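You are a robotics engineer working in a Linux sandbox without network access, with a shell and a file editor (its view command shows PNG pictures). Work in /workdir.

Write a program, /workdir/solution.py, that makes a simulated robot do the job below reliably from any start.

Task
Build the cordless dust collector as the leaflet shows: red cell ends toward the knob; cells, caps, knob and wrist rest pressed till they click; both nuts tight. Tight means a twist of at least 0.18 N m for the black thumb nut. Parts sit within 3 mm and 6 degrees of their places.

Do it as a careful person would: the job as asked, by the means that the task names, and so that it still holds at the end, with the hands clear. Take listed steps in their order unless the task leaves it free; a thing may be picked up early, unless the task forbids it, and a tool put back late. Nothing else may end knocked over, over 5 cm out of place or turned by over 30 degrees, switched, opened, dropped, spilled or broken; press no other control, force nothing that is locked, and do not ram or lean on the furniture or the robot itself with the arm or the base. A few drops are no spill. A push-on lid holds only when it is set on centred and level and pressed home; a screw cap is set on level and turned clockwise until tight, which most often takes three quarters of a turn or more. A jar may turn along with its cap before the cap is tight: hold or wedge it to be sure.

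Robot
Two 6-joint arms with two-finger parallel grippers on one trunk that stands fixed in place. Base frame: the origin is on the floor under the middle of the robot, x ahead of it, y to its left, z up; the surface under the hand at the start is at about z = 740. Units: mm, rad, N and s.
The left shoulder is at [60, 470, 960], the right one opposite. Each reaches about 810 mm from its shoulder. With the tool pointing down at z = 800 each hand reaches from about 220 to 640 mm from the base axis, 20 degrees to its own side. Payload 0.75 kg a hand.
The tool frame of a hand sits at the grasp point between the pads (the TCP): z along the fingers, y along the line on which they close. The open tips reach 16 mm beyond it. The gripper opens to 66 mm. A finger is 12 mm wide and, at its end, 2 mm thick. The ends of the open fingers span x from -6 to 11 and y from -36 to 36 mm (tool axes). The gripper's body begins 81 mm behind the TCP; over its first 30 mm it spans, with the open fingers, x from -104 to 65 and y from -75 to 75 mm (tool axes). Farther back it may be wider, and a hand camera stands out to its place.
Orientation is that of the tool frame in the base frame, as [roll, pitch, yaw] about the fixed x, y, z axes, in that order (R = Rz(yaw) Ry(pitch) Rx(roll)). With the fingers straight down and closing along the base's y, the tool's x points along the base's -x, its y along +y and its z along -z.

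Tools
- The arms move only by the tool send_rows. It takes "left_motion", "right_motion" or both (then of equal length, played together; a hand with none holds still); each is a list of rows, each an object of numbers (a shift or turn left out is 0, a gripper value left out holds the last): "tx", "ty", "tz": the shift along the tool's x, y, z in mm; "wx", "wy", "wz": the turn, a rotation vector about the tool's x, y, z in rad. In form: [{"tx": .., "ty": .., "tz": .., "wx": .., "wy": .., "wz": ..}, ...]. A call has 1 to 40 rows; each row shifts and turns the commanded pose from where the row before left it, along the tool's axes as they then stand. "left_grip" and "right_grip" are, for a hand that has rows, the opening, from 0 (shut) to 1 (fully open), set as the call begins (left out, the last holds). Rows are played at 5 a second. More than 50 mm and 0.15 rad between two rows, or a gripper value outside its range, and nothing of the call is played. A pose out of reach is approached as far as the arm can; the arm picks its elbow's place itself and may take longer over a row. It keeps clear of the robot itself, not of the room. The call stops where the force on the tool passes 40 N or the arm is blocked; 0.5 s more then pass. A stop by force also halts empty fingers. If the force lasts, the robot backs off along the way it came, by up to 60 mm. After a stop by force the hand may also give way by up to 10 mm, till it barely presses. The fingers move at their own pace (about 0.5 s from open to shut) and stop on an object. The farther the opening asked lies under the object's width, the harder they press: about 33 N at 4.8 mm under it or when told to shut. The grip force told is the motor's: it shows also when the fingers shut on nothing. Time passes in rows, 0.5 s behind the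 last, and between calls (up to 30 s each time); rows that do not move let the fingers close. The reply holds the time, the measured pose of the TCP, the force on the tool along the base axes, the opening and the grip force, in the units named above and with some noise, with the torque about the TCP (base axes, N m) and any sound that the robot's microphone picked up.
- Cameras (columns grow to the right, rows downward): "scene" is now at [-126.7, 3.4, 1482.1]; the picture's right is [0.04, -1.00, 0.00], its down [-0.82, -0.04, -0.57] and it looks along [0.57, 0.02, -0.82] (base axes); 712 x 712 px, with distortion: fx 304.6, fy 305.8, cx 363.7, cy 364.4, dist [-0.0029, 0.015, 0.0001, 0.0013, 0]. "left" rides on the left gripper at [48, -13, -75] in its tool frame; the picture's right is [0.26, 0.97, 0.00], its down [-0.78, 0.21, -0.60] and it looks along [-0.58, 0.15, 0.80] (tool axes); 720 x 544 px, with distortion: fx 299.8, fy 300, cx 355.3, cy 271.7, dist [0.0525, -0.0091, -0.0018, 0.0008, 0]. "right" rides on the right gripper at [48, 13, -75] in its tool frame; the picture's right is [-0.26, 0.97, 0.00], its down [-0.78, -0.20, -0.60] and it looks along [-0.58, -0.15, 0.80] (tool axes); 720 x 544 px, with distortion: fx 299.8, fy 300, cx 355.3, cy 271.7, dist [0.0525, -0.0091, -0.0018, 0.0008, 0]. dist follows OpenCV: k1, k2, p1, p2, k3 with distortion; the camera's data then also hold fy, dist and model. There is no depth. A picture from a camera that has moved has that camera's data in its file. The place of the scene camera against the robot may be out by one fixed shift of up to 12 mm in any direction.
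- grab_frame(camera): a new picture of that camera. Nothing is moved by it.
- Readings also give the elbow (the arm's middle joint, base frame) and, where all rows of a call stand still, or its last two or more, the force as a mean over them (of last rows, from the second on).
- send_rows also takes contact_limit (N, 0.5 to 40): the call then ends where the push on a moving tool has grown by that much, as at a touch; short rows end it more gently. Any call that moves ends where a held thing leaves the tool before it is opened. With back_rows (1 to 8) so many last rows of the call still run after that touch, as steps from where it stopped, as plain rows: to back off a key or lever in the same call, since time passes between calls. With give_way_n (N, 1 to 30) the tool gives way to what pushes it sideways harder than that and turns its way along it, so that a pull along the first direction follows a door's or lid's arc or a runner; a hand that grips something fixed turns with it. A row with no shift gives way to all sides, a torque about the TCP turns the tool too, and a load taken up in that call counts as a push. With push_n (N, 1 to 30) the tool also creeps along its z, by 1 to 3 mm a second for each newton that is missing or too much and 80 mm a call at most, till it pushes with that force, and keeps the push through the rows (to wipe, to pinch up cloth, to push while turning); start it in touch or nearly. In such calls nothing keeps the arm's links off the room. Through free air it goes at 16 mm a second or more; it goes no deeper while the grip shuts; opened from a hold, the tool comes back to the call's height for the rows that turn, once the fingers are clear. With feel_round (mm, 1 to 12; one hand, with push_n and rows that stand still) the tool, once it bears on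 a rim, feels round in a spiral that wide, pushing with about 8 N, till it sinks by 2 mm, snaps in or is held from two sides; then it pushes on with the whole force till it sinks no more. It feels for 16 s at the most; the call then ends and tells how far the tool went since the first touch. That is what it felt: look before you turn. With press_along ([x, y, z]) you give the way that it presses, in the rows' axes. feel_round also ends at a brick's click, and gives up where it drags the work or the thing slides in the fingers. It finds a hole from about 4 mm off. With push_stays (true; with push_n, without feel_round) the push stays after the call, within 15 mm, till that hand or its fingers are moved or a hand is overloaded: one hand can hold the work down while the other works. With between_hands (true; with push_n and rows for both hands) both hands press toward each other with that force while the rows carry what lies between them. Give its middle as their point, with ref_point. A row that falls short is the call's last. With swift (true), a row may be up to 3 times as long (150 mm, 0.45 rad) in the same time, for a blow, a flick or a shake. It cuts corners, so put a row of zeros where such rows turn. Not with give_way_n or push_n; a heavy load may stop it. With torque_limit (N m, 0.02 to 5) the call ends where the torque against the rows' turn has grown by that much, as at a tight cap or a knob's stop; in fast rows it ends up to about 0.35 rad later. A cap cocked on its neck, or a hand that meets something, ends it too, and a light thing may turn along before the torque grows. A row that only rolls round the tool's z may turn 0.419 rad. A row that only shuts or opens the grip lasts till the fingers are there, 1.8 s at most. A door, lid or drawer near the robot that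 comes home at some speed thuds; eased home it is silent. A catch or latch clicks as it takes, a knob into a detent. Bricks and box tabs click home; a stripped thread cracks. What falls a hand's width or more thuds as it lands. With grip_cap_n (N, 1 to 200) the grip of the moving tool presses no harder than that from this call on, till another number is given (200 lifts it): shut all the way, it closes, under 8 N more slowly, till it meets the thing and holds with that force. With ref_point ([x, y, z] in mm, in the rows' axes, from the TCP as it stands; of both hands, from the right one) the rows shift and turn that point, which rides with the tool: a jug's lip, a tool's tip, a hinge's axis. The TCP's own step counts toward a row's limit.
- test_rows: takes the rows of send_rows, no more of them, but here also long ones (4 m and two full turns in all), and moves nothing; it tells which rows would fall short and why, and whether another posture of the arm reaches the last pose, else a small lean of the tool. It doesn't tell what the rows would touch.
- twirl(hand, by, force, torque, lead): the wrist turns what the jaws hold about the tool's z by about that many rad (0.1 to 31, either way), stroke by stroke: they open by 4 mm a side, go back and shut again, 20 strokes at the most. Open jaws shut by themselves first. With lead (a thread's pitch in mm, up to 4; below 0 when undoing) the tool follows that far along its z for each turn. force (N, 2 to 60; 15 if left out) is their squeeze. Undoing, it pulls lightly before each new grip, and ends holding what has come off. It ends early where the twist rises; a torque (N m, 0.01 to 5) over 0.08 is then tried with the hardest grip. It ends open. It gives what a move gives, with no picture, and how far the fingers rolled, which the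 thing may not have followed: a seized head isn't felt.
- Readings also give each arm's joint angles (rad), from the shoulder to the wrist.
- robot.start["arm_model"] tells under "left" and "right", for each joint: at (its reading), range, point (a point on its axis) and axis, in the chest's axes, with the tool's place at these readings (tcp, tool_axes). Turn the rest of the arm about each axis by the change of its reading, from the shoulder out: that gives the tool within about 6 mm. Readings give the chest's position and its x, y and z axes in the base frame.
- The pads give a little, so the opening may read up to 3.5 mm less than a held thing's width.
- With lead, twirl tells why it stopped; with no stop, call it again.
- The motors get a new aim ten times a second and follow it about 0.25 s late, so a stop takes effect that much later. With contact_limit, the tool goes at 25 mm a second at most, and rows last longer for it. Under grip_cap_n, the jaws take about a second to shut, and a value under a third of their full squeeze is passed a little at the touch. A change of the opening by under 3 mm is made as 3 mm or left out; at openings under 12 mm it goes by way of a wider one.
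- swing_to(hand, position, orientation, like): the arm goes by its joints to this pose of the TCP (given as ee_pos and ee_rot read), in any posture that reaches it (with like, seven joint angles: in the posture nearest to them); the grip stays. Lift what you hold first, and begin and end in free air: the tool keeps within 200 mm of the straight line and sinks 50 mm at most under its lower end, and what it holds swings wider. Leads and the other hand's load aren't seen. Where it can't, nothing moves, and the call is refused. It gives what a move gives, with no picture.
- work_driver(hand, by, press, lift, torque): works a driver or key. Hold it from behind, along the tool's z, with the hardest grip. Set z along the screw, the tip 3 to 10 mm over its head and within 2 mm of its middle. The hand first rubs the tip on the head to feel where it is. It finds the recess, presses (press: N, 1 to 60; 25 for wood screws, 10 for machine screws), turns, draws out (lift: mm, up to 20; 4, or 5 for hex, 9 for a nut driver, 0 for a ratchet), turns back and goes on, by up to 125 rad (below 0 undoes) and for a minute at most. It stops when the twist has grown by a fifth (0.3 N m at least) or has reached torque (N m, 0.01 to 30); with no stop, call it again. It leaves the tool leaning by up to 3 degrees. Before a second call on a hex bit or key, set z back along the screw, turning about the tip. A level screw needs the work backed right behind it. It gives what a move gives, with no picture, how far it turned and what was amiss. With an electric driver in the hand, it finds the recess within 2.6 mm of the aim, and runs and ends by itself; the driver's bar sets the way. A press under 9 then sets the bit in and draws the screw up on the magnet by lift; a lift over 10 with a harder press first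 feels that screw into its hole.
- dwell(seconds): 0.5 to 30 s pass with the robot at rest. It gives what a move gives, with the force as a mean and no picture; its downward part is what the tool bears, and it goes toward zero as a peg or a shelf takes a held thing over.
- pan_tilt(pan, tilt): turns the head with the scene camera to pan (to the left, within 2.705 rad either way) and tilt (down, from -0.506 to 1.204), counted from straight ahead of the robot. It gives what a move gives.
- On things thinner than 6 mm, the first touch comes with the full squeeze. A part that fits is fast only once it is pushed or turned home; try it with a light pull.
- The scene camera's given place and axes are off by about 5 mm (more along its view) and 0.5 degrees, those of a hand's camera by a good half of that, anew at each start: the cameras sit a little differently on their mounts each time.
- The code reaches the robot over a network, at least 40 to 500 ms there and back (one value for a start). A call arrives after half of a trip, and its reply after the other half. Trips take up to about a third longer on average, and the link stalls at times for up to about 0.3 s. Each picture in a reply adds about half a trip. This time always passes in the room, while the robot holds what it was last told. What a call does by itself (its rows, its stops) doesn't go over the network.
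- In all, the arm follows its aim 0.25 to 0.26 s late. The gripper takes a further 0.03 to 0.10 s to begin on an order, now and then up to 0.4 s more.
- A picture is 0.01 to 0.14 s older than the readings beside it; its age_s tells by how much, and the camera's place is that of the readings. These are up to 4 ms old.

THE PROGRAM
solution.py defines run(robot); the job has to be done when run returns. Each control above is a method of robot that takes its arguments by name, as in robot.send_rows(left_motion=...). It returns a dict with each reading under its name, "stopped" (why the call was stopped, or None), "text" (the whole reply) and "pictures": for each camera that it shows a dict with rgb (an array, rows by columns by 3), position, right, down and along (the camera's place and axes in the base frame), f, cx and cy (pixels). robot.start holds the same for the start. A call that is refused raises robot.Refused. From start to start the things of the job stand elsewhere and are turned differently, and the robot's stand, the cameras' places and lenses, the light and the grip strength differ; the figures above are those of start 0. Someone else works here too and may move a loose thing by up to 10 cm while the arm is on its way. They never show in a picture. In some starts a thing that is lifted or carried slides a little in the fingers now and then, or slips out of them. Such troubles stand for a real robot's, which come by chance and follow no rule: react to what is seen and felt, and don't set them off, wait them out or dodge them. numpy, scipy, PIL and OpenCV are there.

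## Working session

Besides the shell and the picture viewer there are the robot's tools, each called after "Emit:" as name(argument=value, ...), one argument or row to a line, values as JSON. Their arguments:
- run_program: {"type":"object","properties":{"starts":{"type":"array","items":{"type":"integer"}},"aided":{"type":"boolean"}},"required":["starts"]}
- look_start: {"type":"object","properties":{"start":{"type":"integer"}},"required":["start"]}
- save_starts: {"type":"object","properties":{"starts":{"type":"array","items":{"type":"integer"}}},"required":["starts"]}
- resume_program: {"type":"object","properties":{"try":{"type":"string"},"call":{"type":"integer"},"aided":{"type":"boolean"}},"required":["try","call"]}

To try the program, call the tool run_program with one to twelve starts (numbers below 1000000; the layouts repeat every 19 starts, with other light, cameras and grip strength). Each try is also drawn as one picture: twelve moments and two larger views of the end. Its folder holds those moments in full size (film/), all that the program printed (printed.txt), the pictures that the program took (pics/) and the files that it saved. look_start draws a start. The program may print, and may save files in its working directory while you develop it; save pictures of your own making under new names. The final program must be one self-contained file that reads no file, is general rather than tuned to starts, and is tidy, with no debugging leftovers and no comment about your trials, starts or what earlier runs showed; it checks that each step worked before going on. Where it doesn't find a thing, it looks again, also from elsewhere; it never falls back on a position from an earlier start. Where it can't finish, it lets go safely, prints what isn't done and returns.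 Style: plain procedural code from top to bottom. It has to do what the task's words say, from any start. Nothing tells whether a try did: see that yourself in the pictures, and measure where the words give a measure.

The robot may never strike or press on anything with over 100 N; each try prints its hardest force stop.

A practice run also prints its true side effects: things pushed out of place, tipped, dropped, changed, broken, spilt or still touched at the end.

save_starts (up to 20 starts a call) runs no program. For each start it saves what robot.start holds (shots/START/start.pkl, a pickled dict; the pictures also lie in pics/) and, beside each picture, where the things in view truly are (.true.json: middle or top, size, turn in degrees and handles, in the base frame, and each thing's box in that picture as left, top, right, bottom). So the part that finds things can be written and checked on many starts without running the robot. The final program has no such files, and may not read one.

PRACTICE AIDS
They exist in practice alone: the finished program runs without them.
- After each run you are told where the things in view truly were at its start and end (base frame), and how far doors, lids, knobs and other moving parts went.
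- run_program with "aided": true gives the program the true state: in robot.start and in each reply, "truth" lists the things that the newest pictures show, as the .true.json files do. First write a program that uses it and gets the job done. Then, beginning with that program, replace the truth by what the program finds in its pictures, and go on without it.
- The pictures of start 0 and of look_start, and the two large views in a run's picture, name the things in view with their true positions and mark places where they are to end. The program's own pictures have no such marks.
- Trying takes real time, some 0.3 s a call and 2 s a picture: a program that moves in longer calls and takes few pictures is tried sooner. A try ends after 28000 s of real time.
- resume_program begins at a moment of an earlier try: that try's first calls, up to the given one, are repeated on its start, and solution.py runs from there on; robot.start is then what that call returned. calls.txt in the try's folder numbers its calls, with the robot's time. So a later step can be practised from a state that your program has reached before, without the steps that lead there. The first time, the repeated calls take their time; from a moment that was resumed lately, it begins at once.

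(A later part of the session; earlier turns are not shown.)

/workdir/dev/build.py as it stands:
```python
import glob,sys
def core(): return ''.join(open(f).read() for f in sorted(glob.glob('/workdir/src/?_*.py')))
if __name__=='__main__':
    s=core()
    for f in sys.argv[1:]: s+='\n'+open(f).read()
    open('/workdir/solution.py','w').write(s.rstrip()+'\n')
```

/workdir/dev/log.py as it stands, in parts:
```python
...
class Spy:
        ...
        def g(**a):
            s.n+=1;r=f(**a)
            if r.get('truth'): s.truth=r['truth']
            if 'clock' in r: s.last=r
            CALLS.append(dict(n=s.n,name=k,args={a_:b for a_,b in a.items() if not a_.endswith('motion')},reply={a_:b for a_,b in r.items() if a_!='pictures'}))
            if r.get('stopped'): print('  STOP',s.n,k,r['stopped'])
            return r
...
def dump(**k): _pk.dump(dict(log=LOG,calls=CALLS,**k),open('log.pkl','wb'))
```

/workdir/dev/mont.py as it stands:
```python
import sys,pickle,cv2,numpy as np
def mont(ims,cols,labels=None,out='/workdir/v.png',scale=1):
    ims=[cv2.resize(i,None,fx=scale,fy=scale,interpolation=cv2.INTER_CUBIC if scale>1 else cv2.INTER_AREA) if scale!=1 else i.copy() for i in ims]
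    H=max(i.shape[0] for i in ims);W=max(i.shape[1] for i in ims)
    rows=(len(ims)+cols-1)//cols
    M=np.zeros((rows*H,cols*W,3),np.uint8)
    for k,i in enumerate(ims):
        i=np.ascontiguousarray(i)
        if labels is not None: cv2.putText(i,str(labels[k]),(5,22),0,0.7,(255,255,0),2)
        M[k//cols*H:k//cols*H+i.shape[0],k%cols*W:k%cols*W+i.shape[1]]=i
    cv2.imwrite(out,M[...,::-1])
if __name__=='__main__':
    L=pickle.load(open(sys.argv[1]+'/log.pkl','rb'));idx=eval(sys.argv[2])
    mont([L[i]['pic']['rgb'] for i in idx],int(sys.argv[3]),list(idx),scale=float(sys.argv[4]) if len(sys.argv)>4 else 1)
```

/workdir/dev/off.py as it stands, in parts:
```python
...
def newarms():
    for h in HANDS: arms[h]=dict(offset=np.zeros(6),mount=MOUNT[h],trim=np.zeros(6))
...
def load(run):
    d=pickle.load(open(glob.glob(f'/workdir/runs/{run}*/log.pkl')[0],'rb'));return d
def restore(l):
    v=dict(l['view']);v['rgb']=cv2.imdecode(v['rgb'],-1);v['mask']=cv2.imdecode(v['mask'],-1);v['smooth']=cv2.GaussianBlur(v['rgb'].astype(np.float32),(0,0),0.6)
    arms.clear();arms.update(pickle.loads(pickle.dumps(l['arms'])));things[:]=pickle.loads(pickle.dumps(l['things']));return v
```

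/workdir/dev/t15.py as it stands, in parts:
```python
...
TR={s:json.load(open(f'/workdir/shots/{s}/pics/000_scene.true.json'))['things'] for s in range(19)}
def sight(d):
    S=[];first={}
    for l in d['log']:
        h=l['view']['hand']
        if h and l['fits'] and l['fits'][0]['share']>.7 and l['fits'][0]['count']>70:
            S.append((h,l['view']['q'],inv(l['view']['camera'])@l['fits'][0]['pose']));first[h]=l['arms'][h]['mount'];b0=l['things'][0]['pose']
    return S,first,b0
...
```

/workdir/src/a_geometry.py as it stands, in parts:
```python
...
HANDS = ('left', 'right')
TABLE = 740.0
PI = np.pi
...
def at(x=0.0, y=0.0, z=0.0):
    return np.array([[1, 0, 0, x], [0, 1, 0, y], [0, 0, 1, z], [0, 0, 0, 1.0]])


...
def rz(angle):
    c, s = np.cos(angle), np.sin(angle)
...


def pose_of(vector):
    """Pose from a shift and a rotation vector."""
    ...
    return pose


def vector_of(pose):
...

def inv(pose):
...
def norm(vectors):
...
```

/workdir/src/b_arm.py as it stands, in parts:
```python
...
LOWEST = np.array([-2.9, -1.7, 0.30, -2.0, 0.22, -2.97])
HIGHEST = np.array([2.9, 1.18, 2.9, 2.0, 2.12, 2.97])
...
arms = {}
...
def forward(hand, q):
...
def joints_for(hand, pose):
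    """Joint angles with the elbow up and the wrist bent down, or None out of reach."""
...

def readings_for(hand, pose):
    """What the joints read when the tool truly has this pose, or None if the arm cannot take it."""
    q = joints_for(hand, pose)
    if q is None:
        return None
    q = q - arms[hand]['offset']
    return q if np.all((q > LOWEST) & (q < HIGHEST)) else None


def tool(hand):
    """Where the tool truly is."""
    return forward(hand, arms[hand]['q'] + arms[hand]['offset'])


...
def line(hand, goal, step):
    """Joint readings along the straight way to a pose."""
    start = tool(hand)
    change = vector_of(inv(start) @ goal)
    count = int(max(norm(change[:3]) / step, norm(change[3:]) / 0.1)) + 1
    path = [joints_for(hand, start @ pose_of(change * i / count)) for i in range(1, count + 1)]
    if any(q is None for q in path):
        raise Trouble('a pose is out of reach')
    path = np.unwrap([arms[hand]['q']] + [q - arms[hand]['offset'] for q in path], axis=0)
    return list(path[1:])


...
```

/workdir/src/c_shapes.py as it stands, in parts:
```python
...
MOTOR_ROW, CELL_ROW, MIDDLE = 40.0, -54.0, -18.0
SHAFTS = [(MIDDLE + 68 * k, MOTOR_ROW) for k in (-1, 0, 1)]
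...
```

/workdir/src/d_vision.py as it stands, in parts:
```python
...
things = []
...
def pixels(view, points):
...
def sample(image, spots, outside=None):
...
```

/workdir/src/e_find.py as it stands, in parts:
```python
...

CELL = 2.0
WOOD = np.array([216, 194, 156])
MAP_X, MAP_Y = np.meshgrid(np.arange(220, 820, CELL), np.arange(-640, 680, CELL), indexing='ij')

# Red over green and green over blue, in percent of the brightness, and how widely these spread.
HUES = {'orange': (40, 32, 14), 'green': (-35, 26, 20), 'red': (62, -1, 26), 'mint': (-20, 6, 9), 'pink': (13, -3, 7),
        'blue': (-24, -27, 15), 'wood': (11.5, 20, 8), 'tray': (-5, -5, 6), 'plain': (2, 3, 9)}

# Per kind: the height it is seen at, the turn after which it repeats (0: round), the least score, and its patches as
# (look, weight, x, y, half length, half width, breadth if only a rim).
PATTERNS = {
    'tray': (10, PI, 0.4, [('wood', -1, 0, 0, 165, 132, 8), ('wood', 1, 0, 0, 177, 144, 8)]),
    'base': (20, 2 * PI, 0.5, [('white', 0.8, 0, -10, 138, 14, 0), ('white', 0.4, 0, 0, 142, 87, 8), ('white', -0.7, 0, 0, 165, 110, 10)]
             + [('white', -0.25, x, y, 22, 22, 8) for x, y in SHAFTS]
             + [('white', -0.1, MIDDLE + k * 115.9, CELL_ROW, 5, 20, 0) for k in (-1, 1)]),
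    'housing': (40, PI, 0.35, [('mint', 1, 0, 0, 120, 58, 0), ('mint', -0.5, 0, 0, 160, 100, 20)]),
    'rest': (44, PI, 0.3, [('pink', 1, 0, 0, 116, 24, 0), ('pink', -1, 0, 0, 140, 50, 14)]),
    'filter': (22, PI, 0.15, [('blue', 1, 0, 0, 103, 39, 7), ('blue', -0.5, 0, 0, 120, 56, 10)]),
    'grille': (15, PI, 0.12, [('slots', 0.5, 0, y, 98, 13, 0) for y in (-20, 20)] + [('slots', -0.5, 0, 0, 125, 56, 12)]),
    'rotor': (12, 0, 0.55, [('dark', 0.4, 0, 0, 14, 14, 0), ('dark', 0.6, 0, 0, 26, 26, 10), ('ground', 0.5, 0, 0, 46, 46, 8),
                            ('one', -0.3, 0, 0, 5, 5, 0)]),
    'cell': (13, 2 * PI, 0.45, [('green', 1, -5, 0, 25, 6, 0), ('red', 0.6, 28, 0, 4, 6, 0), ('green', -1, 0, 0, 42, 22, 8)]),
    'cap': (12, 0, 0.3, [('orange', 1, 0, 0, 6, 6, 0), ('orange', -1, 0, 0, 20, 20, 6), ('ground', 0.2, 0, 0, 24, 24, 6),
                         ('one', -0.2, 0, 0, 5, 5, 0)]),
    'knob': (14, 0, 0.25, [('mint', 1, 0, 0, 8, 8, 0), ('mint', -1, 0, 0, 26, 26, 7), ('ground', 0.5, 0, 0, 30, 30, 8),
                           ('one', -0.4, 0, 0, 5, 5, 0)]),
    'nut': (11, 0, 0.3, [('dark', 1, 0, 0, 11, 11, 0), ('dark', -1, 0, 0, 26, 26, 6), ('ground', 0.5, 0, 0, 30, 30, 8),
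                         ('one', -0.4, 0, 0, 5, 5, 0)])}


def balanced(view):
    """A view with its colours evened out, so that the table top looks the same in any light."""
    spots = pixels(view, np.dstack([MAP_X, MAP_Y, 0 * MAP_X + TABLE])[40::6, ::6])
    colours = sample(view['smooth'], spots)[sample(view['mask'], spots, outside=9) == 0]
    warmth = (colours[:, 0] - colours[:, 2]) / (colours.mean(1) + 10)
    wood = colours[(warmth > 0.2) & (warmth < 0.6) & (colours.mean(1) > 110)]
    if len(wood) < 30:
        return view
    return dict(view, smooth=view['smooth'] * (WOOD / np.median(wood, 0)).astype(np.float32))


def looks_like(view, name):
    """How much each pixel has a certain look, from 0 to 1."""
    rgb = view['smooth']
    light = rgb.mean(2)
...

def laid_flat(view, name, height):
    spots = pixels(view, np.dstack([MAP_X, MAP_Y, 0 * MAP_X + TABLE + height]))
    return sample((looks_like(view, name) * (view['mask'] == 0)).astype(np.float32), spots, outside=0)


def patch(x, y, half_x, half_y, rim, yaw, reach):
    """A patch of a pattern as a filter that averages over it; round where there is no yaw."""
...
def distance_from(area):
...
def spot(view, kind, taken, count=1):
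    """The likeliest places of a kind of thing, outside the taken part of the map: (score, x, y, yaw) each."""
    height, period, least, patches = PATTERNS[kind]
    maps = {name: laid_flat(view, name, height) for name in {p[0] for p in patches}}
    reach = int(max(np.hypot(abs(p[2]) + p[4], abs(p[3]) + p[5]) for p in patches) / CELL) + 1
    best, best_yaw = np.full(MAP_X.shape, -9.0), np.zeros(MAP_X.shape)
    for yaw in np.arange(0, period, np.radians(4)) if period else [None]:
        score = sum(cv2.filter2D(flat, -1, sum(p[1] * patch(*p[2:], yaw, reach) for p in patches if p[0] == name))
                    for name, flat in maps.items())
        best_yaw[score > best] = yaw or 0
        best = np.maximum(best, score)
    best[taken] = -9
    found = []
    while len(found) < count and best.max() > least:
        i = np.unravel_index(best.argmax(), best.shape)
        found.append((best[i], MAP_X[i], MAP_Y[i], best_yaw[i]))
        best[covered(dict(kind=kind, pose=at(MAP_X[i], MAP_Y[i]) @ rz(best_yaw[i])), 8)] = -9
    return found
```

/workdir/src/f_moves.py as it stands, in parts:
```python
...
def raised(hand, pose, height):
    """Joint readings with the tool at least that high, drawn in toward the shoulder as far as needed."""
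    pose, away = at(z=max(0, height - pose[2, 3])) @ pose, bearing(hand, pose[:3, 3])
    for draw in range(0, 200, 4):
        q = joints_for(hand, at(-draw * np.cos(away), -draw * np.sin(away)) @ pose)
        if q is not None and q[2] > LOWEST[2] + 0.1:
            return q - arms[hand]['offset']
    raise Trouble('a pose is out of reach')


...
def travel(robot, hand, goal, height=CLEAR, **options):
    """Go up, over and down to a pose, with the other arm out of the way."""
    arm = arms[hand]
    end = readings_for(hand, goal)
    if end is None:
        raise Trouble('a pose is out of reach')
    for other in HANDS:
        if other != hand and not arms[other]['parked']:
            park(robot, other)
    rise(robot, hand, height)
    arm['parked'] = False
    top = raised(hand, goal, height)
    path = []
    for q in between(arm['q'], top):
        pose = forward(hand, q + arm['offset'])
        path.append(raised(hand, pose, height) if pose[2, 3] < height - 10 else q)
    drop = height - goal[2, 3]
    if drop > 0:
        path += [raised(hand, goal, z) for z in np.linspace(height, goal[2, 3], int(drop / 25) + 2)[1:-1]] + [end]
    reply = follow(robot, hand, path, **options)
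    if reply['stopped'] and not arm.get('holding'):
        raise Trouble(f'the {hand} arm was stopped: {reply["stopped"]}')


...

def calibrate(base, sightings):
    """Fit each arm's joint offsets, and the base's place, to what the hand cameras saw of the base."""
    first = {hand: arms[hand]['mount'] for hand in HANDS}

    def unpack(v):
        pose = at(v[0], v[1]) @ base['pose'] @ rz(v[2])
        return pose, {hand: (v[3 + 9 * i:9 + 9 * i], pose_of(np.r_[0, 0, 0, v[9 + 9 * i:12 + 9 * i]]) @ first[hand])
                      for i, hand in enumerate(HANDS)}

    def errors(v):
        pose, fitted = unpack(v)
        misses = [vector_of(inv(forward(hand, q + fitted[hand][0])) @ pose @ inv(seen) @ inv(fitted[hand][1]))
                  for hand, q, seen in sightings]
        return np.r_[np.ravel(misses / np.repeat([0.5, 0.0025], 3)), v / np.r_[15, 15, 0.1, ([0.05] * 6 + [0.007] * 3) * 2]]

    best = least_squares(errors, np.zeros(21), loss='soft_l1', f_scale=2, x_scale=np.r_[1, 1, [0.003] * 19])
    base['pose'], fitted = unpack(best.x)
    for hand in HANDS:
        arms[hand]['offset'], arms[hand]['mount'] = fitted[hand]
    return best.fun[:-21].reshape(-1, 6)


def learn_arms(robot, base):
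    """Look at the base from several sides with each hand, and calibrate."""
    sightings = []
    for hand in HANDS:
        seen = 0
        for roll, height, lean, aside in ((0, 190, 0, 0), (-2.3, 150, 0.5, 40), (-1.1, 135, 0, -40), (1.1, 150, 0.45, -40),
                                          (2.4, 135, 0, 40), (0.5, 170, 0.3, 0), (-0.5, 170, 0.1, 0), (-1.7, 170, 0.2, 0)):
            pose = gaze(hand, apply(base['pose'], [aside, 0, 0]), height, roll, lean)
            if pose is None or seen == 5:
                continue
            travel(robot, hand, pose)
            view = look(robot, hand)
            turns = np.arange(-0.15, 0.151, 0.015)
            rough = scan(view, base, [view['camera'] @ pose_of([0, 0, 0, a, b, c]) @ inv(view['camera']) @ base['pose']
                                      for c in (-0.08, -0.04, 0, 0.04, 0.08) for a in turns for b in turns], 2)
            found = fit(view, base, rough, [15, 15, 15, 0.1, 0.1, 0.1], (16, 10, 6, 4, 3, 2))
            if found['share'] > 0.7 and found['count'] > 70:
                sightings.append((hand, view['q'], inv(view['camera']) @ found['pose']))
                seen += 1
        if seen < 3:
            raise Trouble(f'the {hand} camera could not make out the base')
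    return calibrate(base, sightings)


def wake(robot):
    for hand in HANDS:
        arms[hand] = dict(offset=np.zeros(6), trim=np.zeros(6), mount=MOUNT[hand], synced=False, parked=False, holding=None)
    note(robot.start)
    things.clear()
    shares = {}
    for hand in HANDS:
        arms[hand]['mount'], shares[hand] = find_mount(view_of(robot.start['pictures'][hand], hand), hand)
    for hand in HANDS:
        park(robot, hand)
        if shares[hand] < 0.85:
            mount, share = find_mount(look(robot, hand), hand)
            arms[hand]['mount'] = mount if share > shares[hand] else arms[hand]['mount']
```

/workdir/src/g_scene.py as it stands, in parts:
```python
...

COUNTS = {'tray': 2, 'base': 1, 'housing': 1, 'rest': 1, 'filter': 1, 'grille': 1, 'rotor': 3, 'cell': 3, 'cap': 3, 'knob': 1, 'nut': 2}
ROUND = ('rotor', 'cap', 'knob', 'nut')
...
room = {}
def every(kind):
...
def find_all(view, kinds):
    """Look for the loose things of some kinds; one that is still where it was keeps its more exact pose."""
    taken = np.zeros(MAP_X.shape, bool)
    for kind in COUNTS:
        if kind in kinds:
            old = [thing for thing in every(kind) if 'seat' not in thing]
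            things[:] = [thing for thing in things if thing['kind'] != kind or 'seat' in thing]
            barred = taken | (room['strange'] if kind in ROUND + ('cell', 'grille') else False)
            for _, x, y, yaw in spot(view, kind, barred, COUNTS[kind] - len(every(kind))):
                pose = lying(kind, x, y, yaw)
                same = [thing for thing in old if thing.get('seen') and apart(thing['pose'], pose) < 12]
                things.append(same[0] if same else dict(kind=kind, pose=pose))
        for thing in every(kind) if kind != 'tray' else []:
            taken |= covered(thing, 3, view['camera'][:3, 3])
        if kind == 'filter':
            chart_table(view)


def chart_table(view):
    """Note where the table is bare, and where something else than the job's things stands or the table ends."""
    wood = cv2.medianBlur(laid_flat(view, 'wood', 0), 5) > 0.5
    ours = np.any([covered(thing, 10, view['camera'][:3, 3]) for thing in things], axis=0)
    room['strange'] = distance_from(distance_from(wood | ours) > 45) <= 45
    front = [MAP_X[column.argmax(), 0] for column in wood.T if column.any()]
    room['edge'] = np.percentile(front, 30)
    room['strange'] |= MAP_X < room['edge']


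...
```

```bash
cd /workdir && python3 - <<'E'
s=open('src/b_arm.py').read()
s=s.replace('''def readings_for(hand, pose):
    """What the joints read when the tool truly has this pose, or None if the arm cannot take it."""
    q = joints_for(hand, pose)
    if q is None:
        return None
    q = q - arms[hand]['offset']
    return q if np.all((q > LOWEST) & (q < HIGHEST)) else None


def tool(hand):
    """Where the tool truly is."""
    return forward(hand, arms[hand]['q'] + arms[hand]['offset'])
''','''def tool(hand, q=None):
    """Where the tool truly is at the present joint readings, or at others."""
    arm = arms[hand]
    return at(*arm['shift']) @ forward(hand, (arm['q'] if q is None else q) + arm['offset'])


def readings_for(hand, pose, limited=True):
    """What the joints read when the tool truly has this pose, or None if the arm cannot take it."""
    q = joints_for(hand, at(*-arms[hand]['shift']) @ pose)
    if q is None:
        return None
    q = q - arms[hand]['offset']
    return q if not limited or np.all((q > LOWEST) & (q < HIGHEST)) else None
''')
s=s.replace('''    path = [joints_for(hand, start @ pose_of(change * i / count)) for i in range(1, count + 1)]
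''','''    path = [readings_for(hand, start @ pose_of(change * i / count), False) for i in range(1, count + 1)]
''')
s=s.replace('''    path = np.unwrap([arms[hand]['q']] + [q - arms[hand]['offset'] for q in path], axis=0)
    return list(path[1:])
''','''    return list(np.unwrap([arms[hand]['q']] + path, axis=0)[1:])
''')
open('src/b_arm.py','w').write(s)
s=open('src/f_moves.py').read()
s=s.replace('''        q = joints_for(hand, at(-draw * np.cos(away), -draw * np.sin(away)) @ pose)
        if q is not None and q[2] > LOWEST[2] + 0.1:
            return q - arms[hand]['offset']
''','''        q = readings_for(hand, at(-draw * np.cos(away), -draw * np.sin(away)) @ pose, False)
        if q is not None and q[2] > LOWEST[2] + 0.1:
            return q
''')
s=s.replace("pose = forward(hand, q + arm['offset'])","pose = tool(hand, q)")
a=s.index('def calibrate');b=s.index('def learn_arms')
s=s[:a]+'''def calibrate(base, sightings):
    """Fit each arm's joint offsets, shoulder and camera mount, and the base's place, to what the cameras saw of the base."""
    doubt = np.r_[8, 8, 0.1, [0.025, 0.008, 0.012, 0.05, 0.035, 0.045, 4, 4, 2.5, 0.6, 0.4, 1.5, 0.007, 0.007, 0.007] * 2]
    first, start = {hand: arms[hand]['mount'] for hand in HANDS}, base['pose']

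    def errors(scaled):
        v = scaled * doubt
        base['pose'] = at(v[0], v[1]) @ start @ rz(v[2])
        for hand, own in zip(HANDS, v[3:].reshape(2, -1)):
            arms[hand].update(offset=own[:6], shift=own[6:9], mount=at(*own[9:12]) @ first[hand] @ pose_of(np.r_[0, 0, 0, own[12:]]))
        misses = [vector_of(inv(tool(hand, q)) @ base['pose'] @ inv(arms[hand]['mount'] @ seen)) for hand, q, seen in sightings]
        return np.r_[np.ravel(misses / np.repeat([0.4, 0.002], 3)), scaled]

    return errors(least_squares(errors, np.zeros(len(doubt)), loss='soft_l1', f_scale=2.5).x)[:-len(doubt)].reshape(-1, 6)


'''+s[b:]
s=s.replace("arms[hand] = dict(offset=np.zeros(6), trim","arms[hand] = dict(offset=np.zeros(6), shift=np.zeros(3), trim")
open('src/f_moves.py','w').write(s)
s=open('dev/off.py').read()
s=s.replace("dict(offset=np.zeros(6),","dict(offset=np.zeros(6),shift=np.zeros(3),")
open('dev/off.py','w').write(s)
E
cd dev && cat > t18.py <<'E'
from t15 import *
NM={'collector base':'base','fan rotor':'rotor','fan housing':'housing','pleated filter':'filter','collector grille':'grille','rotor cap':'cap','battery cell':'cell','black thumb nut':'nut','wrist rest':'rest'}
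def prep(s):
    d=load(f'009_start{s}');S,first,b0=sight(d);v=restore(d['log'][0]);newarms()
    for h in HANDS: arms[h]['mount']=first[h]
    base=dict(kind='base',pose=b0,seen=True);r=calibrate(base,S);things[:]=[base];sh=base['pose'][:2,3]-b0[:2,3]
    v=balanced(dict(v,camera=at(*sh)@v['camera']));A=pickle.loads(pickle.dumps(arms));V=[]
    for l in d['log'][-3:]:
        w=restore(l);h=w['hand'];arms.update(A);w['camera']=tool(h,w['q'])@arms[h]['mount'];V.append(w)
    things[:]=[base];return v,V,base,r
if __name__=='__main__':
  D={}
  for s in range(20,32):
    v,V,base,r=prep(s);D[s]=(v,V,base);tr=TR[s%19];t=np.array([x for x in tr if x['name']=='collector base'][0]['centre']);sh=base['pose'][:2,3]-t[:2]
    room.clear();room['strange']=MAP_X<0;find_all(v,[k for k in COUNTS if k!='base']);out=[];mx=0
    for t_ in tr:
        k=NM.get(t_['name'])
        if not k: continue
        d=min([norm(x['pose'][:2,3]-sh-t_['centre'][:2]) for x in every(k)]+[999])
        if d>10: out.append(f"{k}{t_['centre'][:2]}:{d:.0f}")
        else: mx=max(mx,d)
    print(s,len(things),'cal err',sh,'res %.2f'%r.std(),'max %.0f'%mx,'edge',room['edge'],out,[(x['pose'][:2,3]-sh).round().tolist() for x in every('knob')+every('tray')])
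  pickle.dump(D,open('D12.pkl','wb'))
E
python3 t18.py
```

```text
20 19 cal err [ 1.92 -0.58] res 0.58 max 10 edge 228.0 ['rotor[599.0, -219.0]:11'] [[414.0, -465.0], [476.0, -307.0], [488.0, 299.0]]
21 18 cal err [1.78 0.86] res 0.79 max 9 edge 220.0 ['rotor[515.0, -86.0]:174', 'rotor[547.0, -259.0]:11', 'housing[536.0, 365.0]:10', 'filter[424.0, 361.0]:999', 'nut[472.0, -282.0]:10'] [[412.0, -409.0], [424.0, -261.0], [438.0, 361.0]]
22 19 cal err [-0.9  -2.38] res 0.66 max 7 edge 220.0 ['rotor[607.0, -77.0]:12', 'rotor[644.0, -281.0]:124', 'housing[545.0, 338.0]:11'] [[431.0, -286.0], [445.0, 340.0], [435.0, -268.0]]
23 19 cal err [-2.98 -1.  ] res 0.65 max 9 edge 224.0 ['rotor[616.0, -185.0]:166'] [[481.0, -427.0], [477.0, -367.0], [495.0, 257.0]]
24 14 cal err [2.74 0.74] res 0.62 max 10 edge 226.0 ['rotor[588.0, -147.0]:120', 'rotor[597.0, -297.0]:122', 'cap[522.0, -102.0]:999', 'cap[522.0, -145.0]:999', 'cap[522.0, -188.0]:999', 'cell[450.0, -122.0]:188', 'cell[451.0, -210.0]:101', 'nut[514.0, -252.0]:137'] [[521.0, -365.0], [585.0, -641.0], [803.0, -641.0]]
25 16 cal err [ 8.06 -1.57] res 0.62 max 8 edge 228.0 ['rotor[597.0, -159.0]:92', 'rotor[597.0, -247.0]:137', 'housing[593.0, 449.0]:24', 'filter[481.0, 453.0]:999', 'grille[373.0, 457.0]:693'] [[270.0, -638.0], [482.0, -158.0]]
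26 19 cal err [-2.97 -0.04] res 0.69 max 9 edge 229.39999999999998 ['rotor[613.0, -266.0]:12'] [[549.0, -510.0], [493.0, -350.0], [549.0, 264.0]]
27 19 cal err [ 4.23 -1.61] res 0.69 max 9 edge 226.0 ['rotor[643.0, -118.0]:112', 'housing[538.0, 447.0]:13', 'grille[318.0, 455.0]:595', 'nut[472.0, -182.0]:10'] [[490.0, -314.0], [814.0, 180.0], [426.0, -160.0]]
28 19 cal err [0.11 3.45] res 0.63 max 10 edge 250.0 [] [[508.0, -407.0], [462.0, -305.0], [540.0, 295.0]]
29 19 cal err [2.09 5.81] res 0.61 max 9 edge 226.0 ['rotor[746.0, -387.0]:12', 'grille[433.0, 265.0]:54'] [[580.0, -476.0], [524.0, -366.0], [522.0, 672.0]]
30 18 cal err [3.5  1.41] res 0.63 max 9 edge 236.0 ['rotor[647.0, -171.0]:13', 'rotor[647.0, -259.0]:12', 'rotor[647.0, -347.0]:11', 'filter[541.0, 315.0]:13', 'nut[572.0, -282.0]:11', 'nut[609.0, -419.0]:13'] [[565.0, -355.0], [531.0, -255.0]]
31 19 cal err [-2.88  2.35] res 0.89 max 8 edge 228.0 ['rotor[700.0, -345.0]:13', 'rotor[597.0, -309.0]:10', 'grille[379.0, 310.0]:594'] [[515.0, -414.0], [821.0, 12.0], [477.0, -314.0]]
```

```bash
cd /workdir/dev && cat > t19.py <<'E'
from off import *
D=pickle.load(open('D12.pkl','rb'));ims=[]
def flat(v,z=0): return np.clip(sample(v['smooth'],pixels(v,np.dstack([MAP_X,MAP_Y,0*MAP_X+TABLE+z]))),0,255).astype(np.uint8)[::-1,::-1]
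for s in D: ims.append(flat(D[s][0]))
mont(ims,3,list(D))
E
python3 t19.py
```

```text
(no output)
```

View /workdir/v.png

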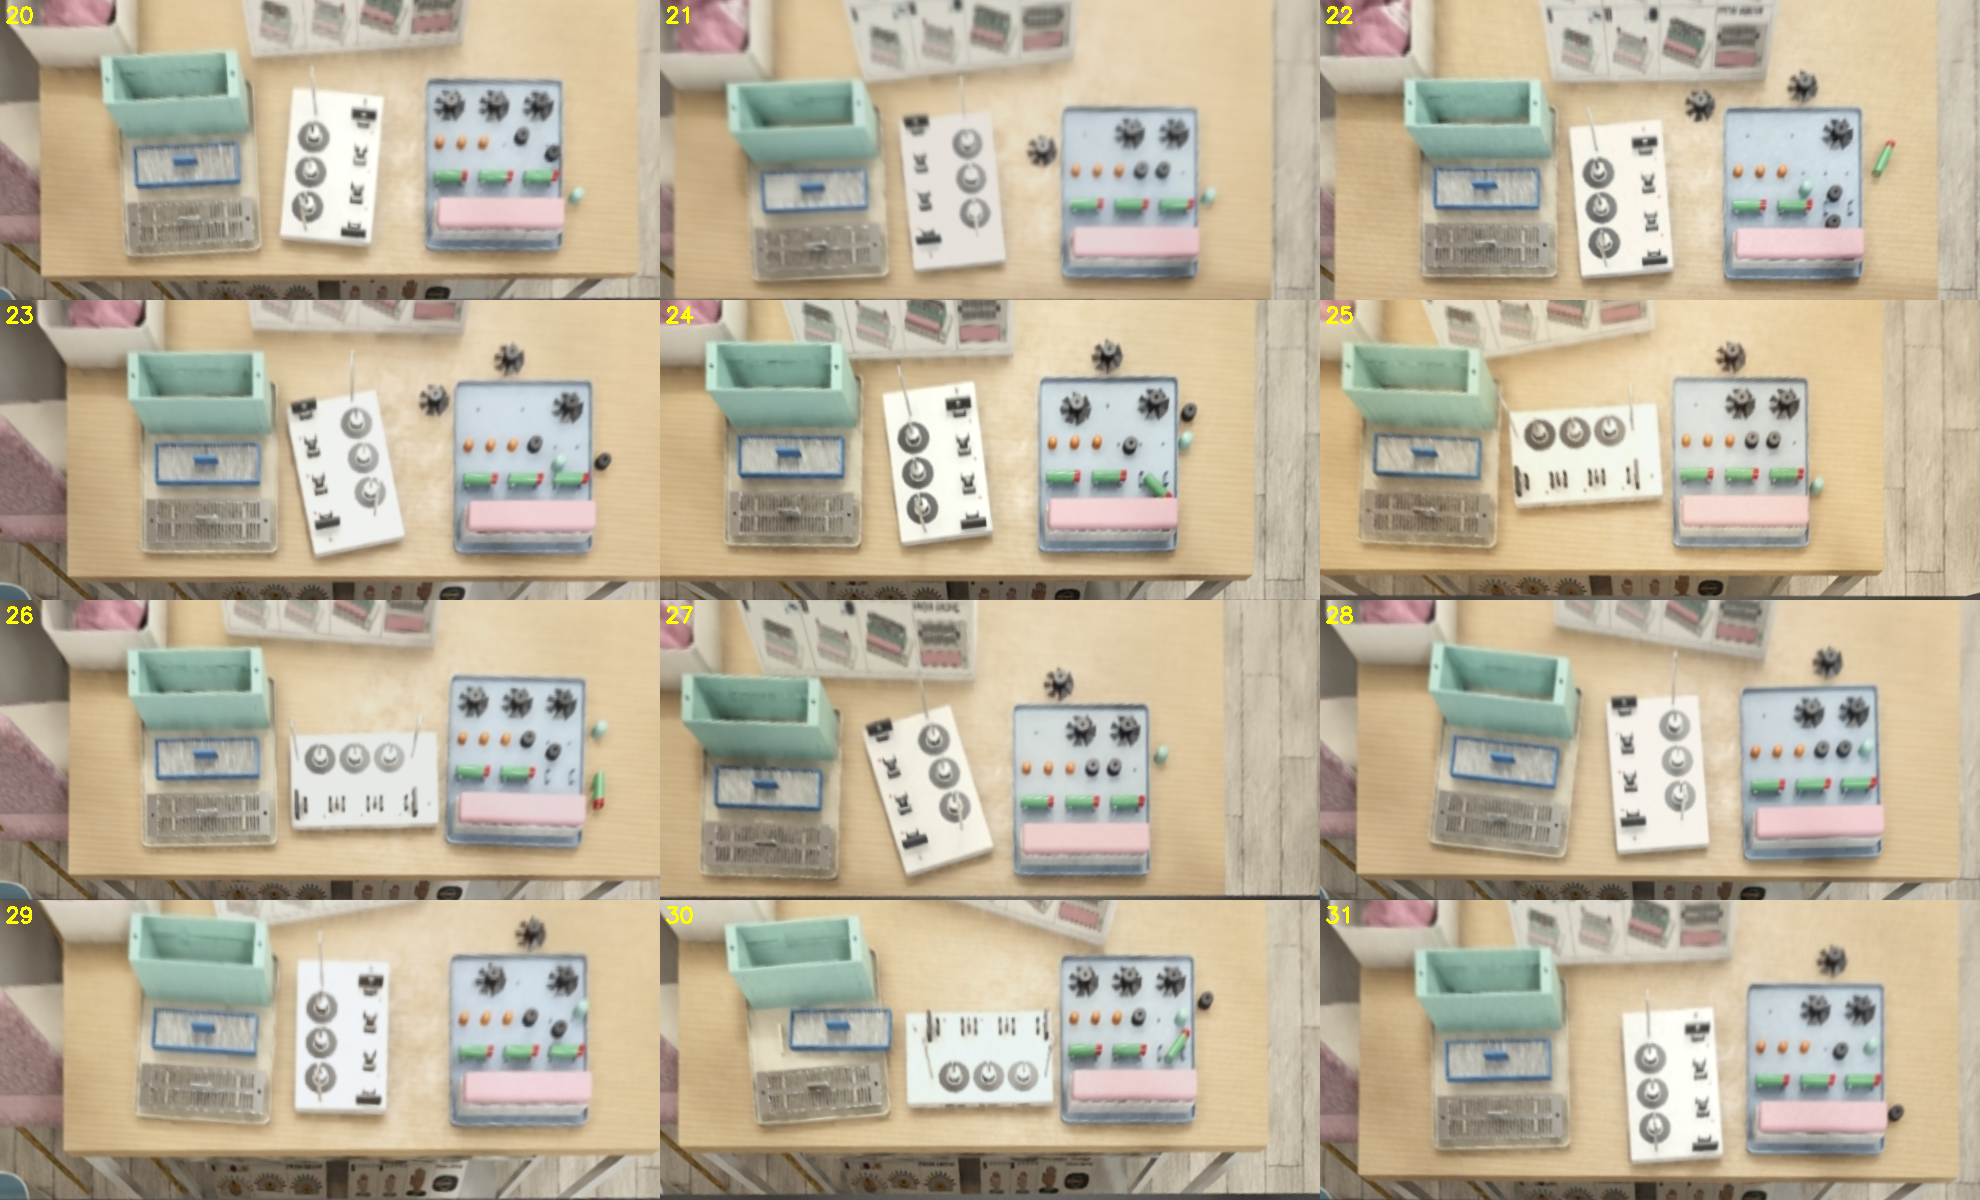

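```bash
cd /workdir/dev && cat > t20.py <<'E'
from off import *
D=pickle.load(open('D12.pkl','rb'));ims=[]
for s in (21,24,25,31):
    v=D[s][0];f=lambda n,z:laid_flat(v,n,z)[::-1,::-1]
    ims+=[(np.dstack([f('wood',0),f('tray',0),f('tray',0)])*255).astype(np.uint8),(np.dstack([f('dark',12),f('slots',15),f('blue',22)])*255).astype(np.uint8)]
    def col(x,y,z=745):
        c=sample(v['smooth'],pixels(v,np.array([[[x+a,y+b,z] for a in(-4,0,4) for b in(-4,0,4)]],float))).reshape(-1,3).mean(0);l=c.mean()+10;return f'{c.round()} {100*(c[0]-c[1])/l:.0f},{100*(c[1]-c[2])/l:.0f}'
    tr=json.load(open(f'/workdir/shots/{s%19}/pics/000_scene.true.json'))['things'];g={t['name']:t['centre'] for t in tr}
    F=g['pleated filter'];G=g['collector grille'];W=g['wrist rest']
    print(s,'beige',col((F[0]+G[0])/2+2,F[1]),'grille',col(G[0],G[1]+50,754),'blue tray',col(W[0]+125,W[1]+30),'wood',col(W[0]+100,W[1]+165),col(W[0]-55,W[1]),col(W[0]+200,W[1]-200),'frame',col(F[0]-37,F[1],760))
mont(ims,2)
E
python3 t20.py
```

```text
21 beige [162. 154. 136.] 5,11 grille [143. 134. 122.] 6,8 blue tray [201. 212. 218.] -5,-3 wood [227. 209. 180.] 8,14 [118. 107.  93.] 9,12 [224. 202. 165.] 10,18 frame [117. 133. 146.] -11,-9
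24 beige [158. 150. 130.] 5,13 grille [144. 135. 121.] 6,9 blue tray [211. 223. 225.] -5,-1 wood [230. 212. 179.] 8,15 [143. 127. 103.] 12,18 [224. 203. 164.] 10,19 frame [ 95. 116. 136.] -16,-16
25 beige [156. 140. 117.] 11,16 grille [130. 114.  95.] 13,16 blue tray [219. 224. 217.] -2,3 wood [244. 247. 238.] -1,4 [195. 165. 120.] 18,27 [231. 206. 160.] 12,22 frame [128. 121. 104.] 6,13
31 beige [180. 169. 148.] 6,12 grille [147. 139. 125.] 6,9 blue tray [204. 215. 220.] -5,-2 wood [219. 201. 171.] 9,15 [116. 109.  99.] 6,8 [222. 199. 160.] 11,19 frame [118. 137. 153.] -13,-11
```

View /workdir/v.png

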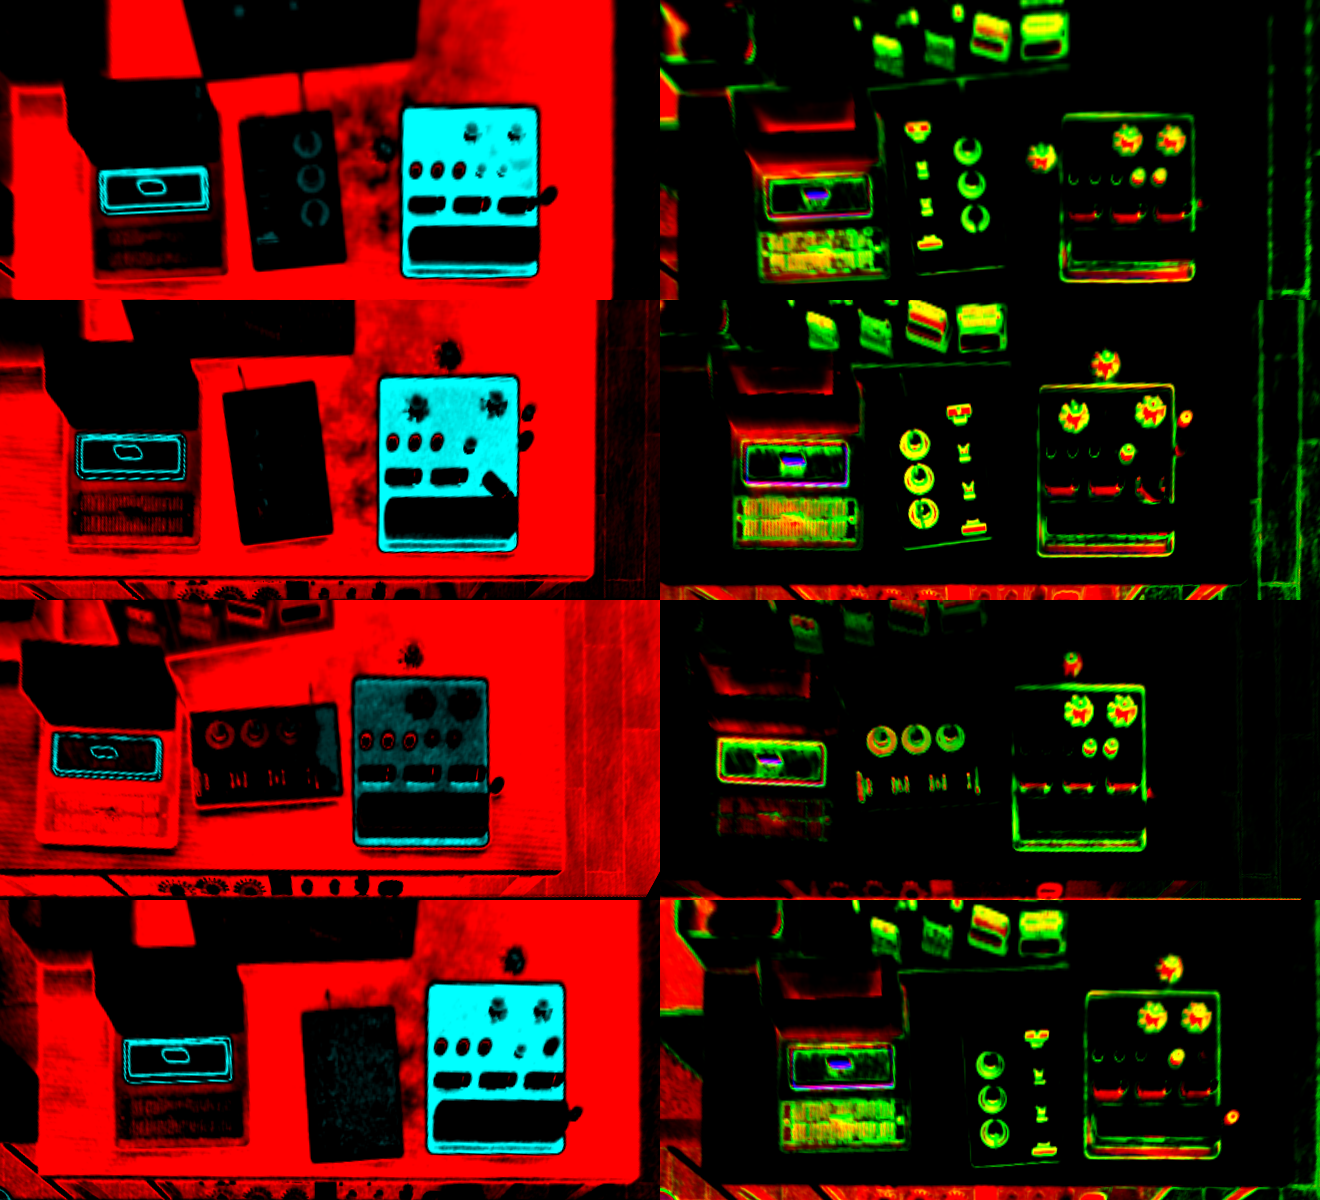

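```bash
cd /workdir && python3 - <<'E'
s=open('src/e_find.py').read()
a=s.index('# Red over green');b=s.index('def laid_flat')
s=s[:a]+'''# Red over green and green over blue, in percent of the brightness, and how widely these spread.
HUES = {'orange': (40, 32, 14), 'green': (-35, 26, 20), 'red': (62, -1, 26), 'mint': (-20, 6, 9), 'pink': (13, -3, 7),
        'blue': (-26, -28, 24), 'wood': (11, 19.5, 9), 'plain': (1, 2, 13), 'steel': (5.5, 6, 5.5)}

# Per kind: the height it is seen at, the turn after which it repeats (0: round), the least score, and its patches as
# (look, weight, x, y, half length, half width, breadth if only a rim).
PATTERNS = {
    'base': (20, 2 * PI, 0.5, [('white', 0.8, 0, -10, 138, 14, 0), ('white', 0.4, 0, 0, 142, 87, 8), ('white', -0.7, 0, 0, 165, 110, 10)]
             + [('white', -0.25, x, y, 22, 22, 8) for x, y in SHAFTS]
             + [('white', -0.1, MIDDLE + k * 115.9, CELL_ROW, 5, 20, 0) for k in (-1, 1)]),
    'housing': (40, PI, 0.35, [('mint', 1, 0, 0, 124, 60, 0), ('mint', -0.7, 0, 0, 150, 92, 16)]),
    'rest': (44, PI, 0.3, [('pink', 1, 0, 0, 116, 24, 0), ('pink', -1, 0, 0, 140, 50, 14)]),
    'tray': (9, PI, 0.3, [('wood', -1, 0, 0, 167, 134, 8), ('wood', 1, 0, 0, 177, 144, 8), ('wood', -0.3, 0, 0, 160, 128, 0)]),
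    'filter': (22, PI, 0.12, [('blue', 1, 0, 0, 103, 39, 7), ('blue', 0.2, 0, 0, 20, 6, 0), ('blue', -0.7, 0, 0, 120, 56, 10),
                              ('blue', -0.5, 0, 0, 88, 24, 8)]),
    'grille': (14, PI, 0.15, [('slots', 0.3, 0, y, 98, 14, 0) for y in (-20, 20)] + [('slots', -0.3, 0, 0, 125, 56, 12),
               ('steel', 0.6, 0, 0, 121, 41, 0), ('steel', -0.6, 0, 0, 134, 54, 10)]),
    'rotor': (8, 0, 0.4, [('dark', 0.4, 0, 0, 14, 14, 0), ('dark', 0.6, 0, 0, 26, 26, 10), ('dark', -1, 0, 0, 46, 46, 8)]),
    'cell': (13, 2 * PI, 0.4, [('green', 1, -5, 0, 25, 6, 0), ('red', 0.6, 28, 0, 4, 6, 0), ('green', -1, 0, 0, 42, 22, 8)]),
    'cap': (11, 0, 0.25, [('orange', 1, 0, 0, 6, 6, 0), ('orange', -1, 0, 0, 20, 20, 6)]),
    'knob': (14, 0, 0.25, [('mint', 1, 0, 0, 8, 8, 0), ('mint', -1, 0, 0, 26, 26, 7)]),
    'nut': (9, 0, 0.4, [('dark', 1, 0, 0, 11, 11, 0), ('dark', -1, 0, 0, 26, 26, 6)])}


def balanced(view):
    """A view with its colours evened out, so that the table top looks the same in any light."""
    spots = pixels(view, np.dstack([MAP_X, MAP_Y, 0 * MAP_X + TABLE])[40::6, ::6])
    colours = sample(view['smooth'], spots)[sample(view['mask'], spots, outside=9) == 0]
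    warmth = (colours[:, 0] - colours[:, 2]) / (colours.mean(1) + 10)
    wood = colours[(warmth > 0.15) & (warmth < 0.9) & (colours.mean(1) > 100)]
    if len(wood) < 30:
        return view
    return dict(view, smooth=view['smooth'] * (WOOD / np.median(wood, 0)).astype(np.float32))


def looks_like(view, name):
    """How much each pixel has a certain look, from 0 to 1."""
    rgb = view['smooth']
    light = rgb.mean(2) / WOOD.mean()
    if name in HUES:
        u, v, spread = HUES[name]
        scale = 100 / (rgb.mean(2) + 10)
        miss = np.hypot(scale * (rgb[..., 0] - rgb[..., 1]) - u, scale * (rgb[..., 1] - rgb[..., 2]) - v)
        return np.clip(1.6 - miss / spread, 0, 1) * np.clip((light - (0.72 if name == 'wood' else 0.3)) / 0.13, 0, 1)
    if name == 'white':
        return np.clip((rgb[..., 2] / WOOD.mean() - 0.8) / 0.2, 0, 1) * looks_like(view, 'plain')
    if name == 'dark':
        return np.clip((0.9 - light) / 0.25, 0, 1) * np.clip(2 - np.ptp(rgb, axis=2) / 28, 0, 1)
    raw = view['rgb'].mean(2)
    grain = cv2.blur(abs(raw - cv2.blur(raw, (3, 3))) / (raw + 20), (3, 3))
    return np.clip(grain / 0.03 - 0.3, 0, 1) * np.clip((1 - cv2.blur(light, (3, 3))) / 0.15, 0, 1) * looks_like(view, 'plain')


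'''+s[b:]
s=s.replace("""        score = sum(cv2.filter2D(flat, -1, sum(p[1] * patch(*p[2:], yaw, reach) for p in patches if p[0] == name))
                    for name, flat in maps.items())""","""        score = sum(cv2.filter2D(flat, -1, sum(p[1] * patch(*p[2:], yaw, reach) for p in patches if p[0] == name),
                                 borderType=cv2.BORDER_CONSTANT) for name, flat in maps.items())""")
s=s.replace("CELL = 2.0\n","CELL = 2.0\n").replace("np.arange(220, 820, CELL)","np.arange(190, 840, CELL)")
open('src/e_find.py','w').write(s)
s=open('src/g_scene.py').read()
s=s.replace("COUNTS = {'tray': 2, 'base': 1, 'housing': 1, 'rest': 1, 'filter': 1,","COUNTS = {'tray': 2, 'base': 1, 'housing': 1, 'rest': 1, 'filter': 1,")
s=s.replace("barred = taken | (room['strange'] if kind in ROUND + ('cell', 'grille') else False)","barred = taken | (distance_from(room['strange']) < 15) if kind in ROUND + ('cell', 'grille') else taken")
s=s.replace("""    front = [MAP_X[column.argmax(), 0] for column in wood.T if column.any()]
    room['edge'] = np.percentile(front, 30)
""","""    room['edge'] = MAP_X[(wood.mean(1) > 0.5).argmax(), 0]
""")
open('src/g_scene.py','w').write(s)
E
cd dev && cat > t21.py <<'E'
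from t18 import *
import builtins
D=pickle.load(open('D12.pkl','rb'))
for k in PATTERNS: PATTERNS[k]=PATTERNS[k][:2]+(0.02,)+PATTERNS[k][3:]
import off
G=find_all.__globals__;_spot=G['spot'];SC={}
def sp(view,kind,taken,count=1):
    r=_spot(view,kind,taken,count+1);SC[kind]=[x[0] for x in r]+[0,0,0,0];return r[:count]
G['spot']=sp
E={k:[] for k in COUNTS};M={k:[] for k in COUNTS}
for s,(v,V,base) in D.items():
    v=balanced(dict(v,smooth=cv2.GaussianBlur(v['rgb'].astype(np.float32),(0,0),0.6)))
    things[:]=[base];tr=TR[s%19];t=np.array([x for x in tr if x['name']=='collector base'][0]['centre']);sh=base['pose'][:2,3]-t[:2]
    room.clear();room['strange']=MAP_X<0;find_all(v,COUNTS);out=[]
    for t_ in tr:
        k=NM.get(t_['name'])
        if not k: continue
        e=min([x['pose'][:2,3]-sh-t_['centre'][:2] for x in every(k)]+[np.array([999,0])],key=norm)
        if norm(e)>15: out.append(f"{k}{t_['centre'][:2]}:{e}")
        else: E[k].append(e)
    for k in COUNTS: M[k].append((SC[k][COUNTS[k]-1],SC[k][COUNTS[k]]))
    F=[x for x in tr if x['name']=='pleated filter'][0]['centre']
    print(s,'edge',room['edge'],out,[(x['pose'][:2,3]-sh).round().tolist() for x in every('knob')+every('tray')],F[:2])
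for k in COUNTS: m=np.array(M[k]);print(k,'true min %.2f false max %.2f margin %.2f'%(m[:,0].min(),m[:,1].max(),(m[:,0]-m[:,1]).min()),np.mean(E[k],0) if E[k] else '',np.std(E[k],0) if E[k] else '')
E
python3 t21.py
```

```text
20 edge 272.0 [] [[414.0, -463.0], [486.0, -305.0], [460.0, 297.0]] [476.0, 298.0]
21 edge 222.0 ['grille[316.0, 356.0]:[  0.22 -30.86]'] [[412.0, -409.0], [432.0, -259.0], [388.0, 163.0]] [424.0, 361.0]
22 edge 218.0 [] [[429.0, -284.0], [433.0, -264.0], [411.0, 340.0]] [433.0, 338.0]
23 edge 268.0 [] [[481.0, -427.0], [487.0, -363.0], [465.0, 261.0]] [480.0, 260.0]
24 edge 270.0 ['grille[382.0, 408.0]:[ -2.74 -52.74]'] [[517.0, -361.0], [487.0, -215.0], [439.0, 193.0]] [490.0, 406.0]
25 edge 280.0 ['rotor[597.0, -159.0]:[92.94 16.57]', 'rotor[597.0, -247.0]:[ 92.94 104.57]', 'housing[593.0, 449.0]:[10.94 18.57]', 'grille[373.0, 457.0]:[ 232.94 -651.43]'] [[430.0, -308.0], [480.0, -158.0], [450.0, 164.0]] [481.0, 453.0]
26 edge 270.0 [] [[547.0, -508.0], [495.0, -348.0], [481.0, 262.0]] [491.0, 262.0]
27 edge 230.0 ['housing[538.0, 447.0]:[ 1.77 16.61]'] [[492.0, -316.0], [432.0, -160.0], [404.0, 458.0]] [426.0, 451.0]
28 edge 270.0 [] [[508.0, -407.0], [474.0, -303.0], [466.0, 301.0]] [479.0, 298.0]
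29 edge 320.0 ['grille[433.0, 265.0]:[ 372.91 -328.81]'] [[580.0, -476.0], [534.0, -360.0], [538.0, -54.0]] [540.0, 258.0]
30 edge 328.0 ['rotor[647.0, -171.0]:[-156.5     1.59]', 'rotor[647.0, -259.0]:[-156.5    89.59]', 'rotor[647.0, -347.0]:[-156.5   177.59]', 'grille[426.0, 357.0]:[ 228.5  -598.41]', 'cell[500.0, -172.0]:[  2.5  -83.41]'] [[563.0, -355.0], [527.0, -253.0], [415.0, 47.0]] [541.0, 315.0]
31 edge 268.0 ['grille[379.0, 310.0]:[ 67.88 -86.35]'] [[513.0, -414.0], [481.0, -310.0], [453.0, -72.0]] [487.0, 313.0]
tray true min 0.20 false max 0.29 margin 0.01  
base true min 0.67 false max 0.69 margin 0.01 [0. 0.] [0. 0.]
housing true min 0.35 false max 0.50 margin 0.16 [1.56 8.44] [1.87 2.53]
rest true min 0.58 false max 0.37 margin 0.36 [-1.47  0.55] [2.2  3.05]
filter true min 0.40 false max 0.34 margin 0.19 [-3.39 -1.37] [1.95 1.83]
grille true min 0.32 false max 0.42 margin 0.00 [-1.23 -0.31] [1.85 2.48]
rotor true min 0.46 false max 0.76 margin 0.00 [-5.18 -2.49] [2.73 2.38]
cell true min 0.60 false max 0.62 margin 0.11 [ 1.41 -1.66] [1.87 2.88]
cap true min 0.62 false max 0.39 margin 0.44 [-4.28  0.66] [1.96 2.6 ]
knob true min 0.21 false max 0.60 margin 0.05  
nut true min 0.80 false max 0.74 margin 0.09 [-2.47  0.5 ] [2.44 4.  ]
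```

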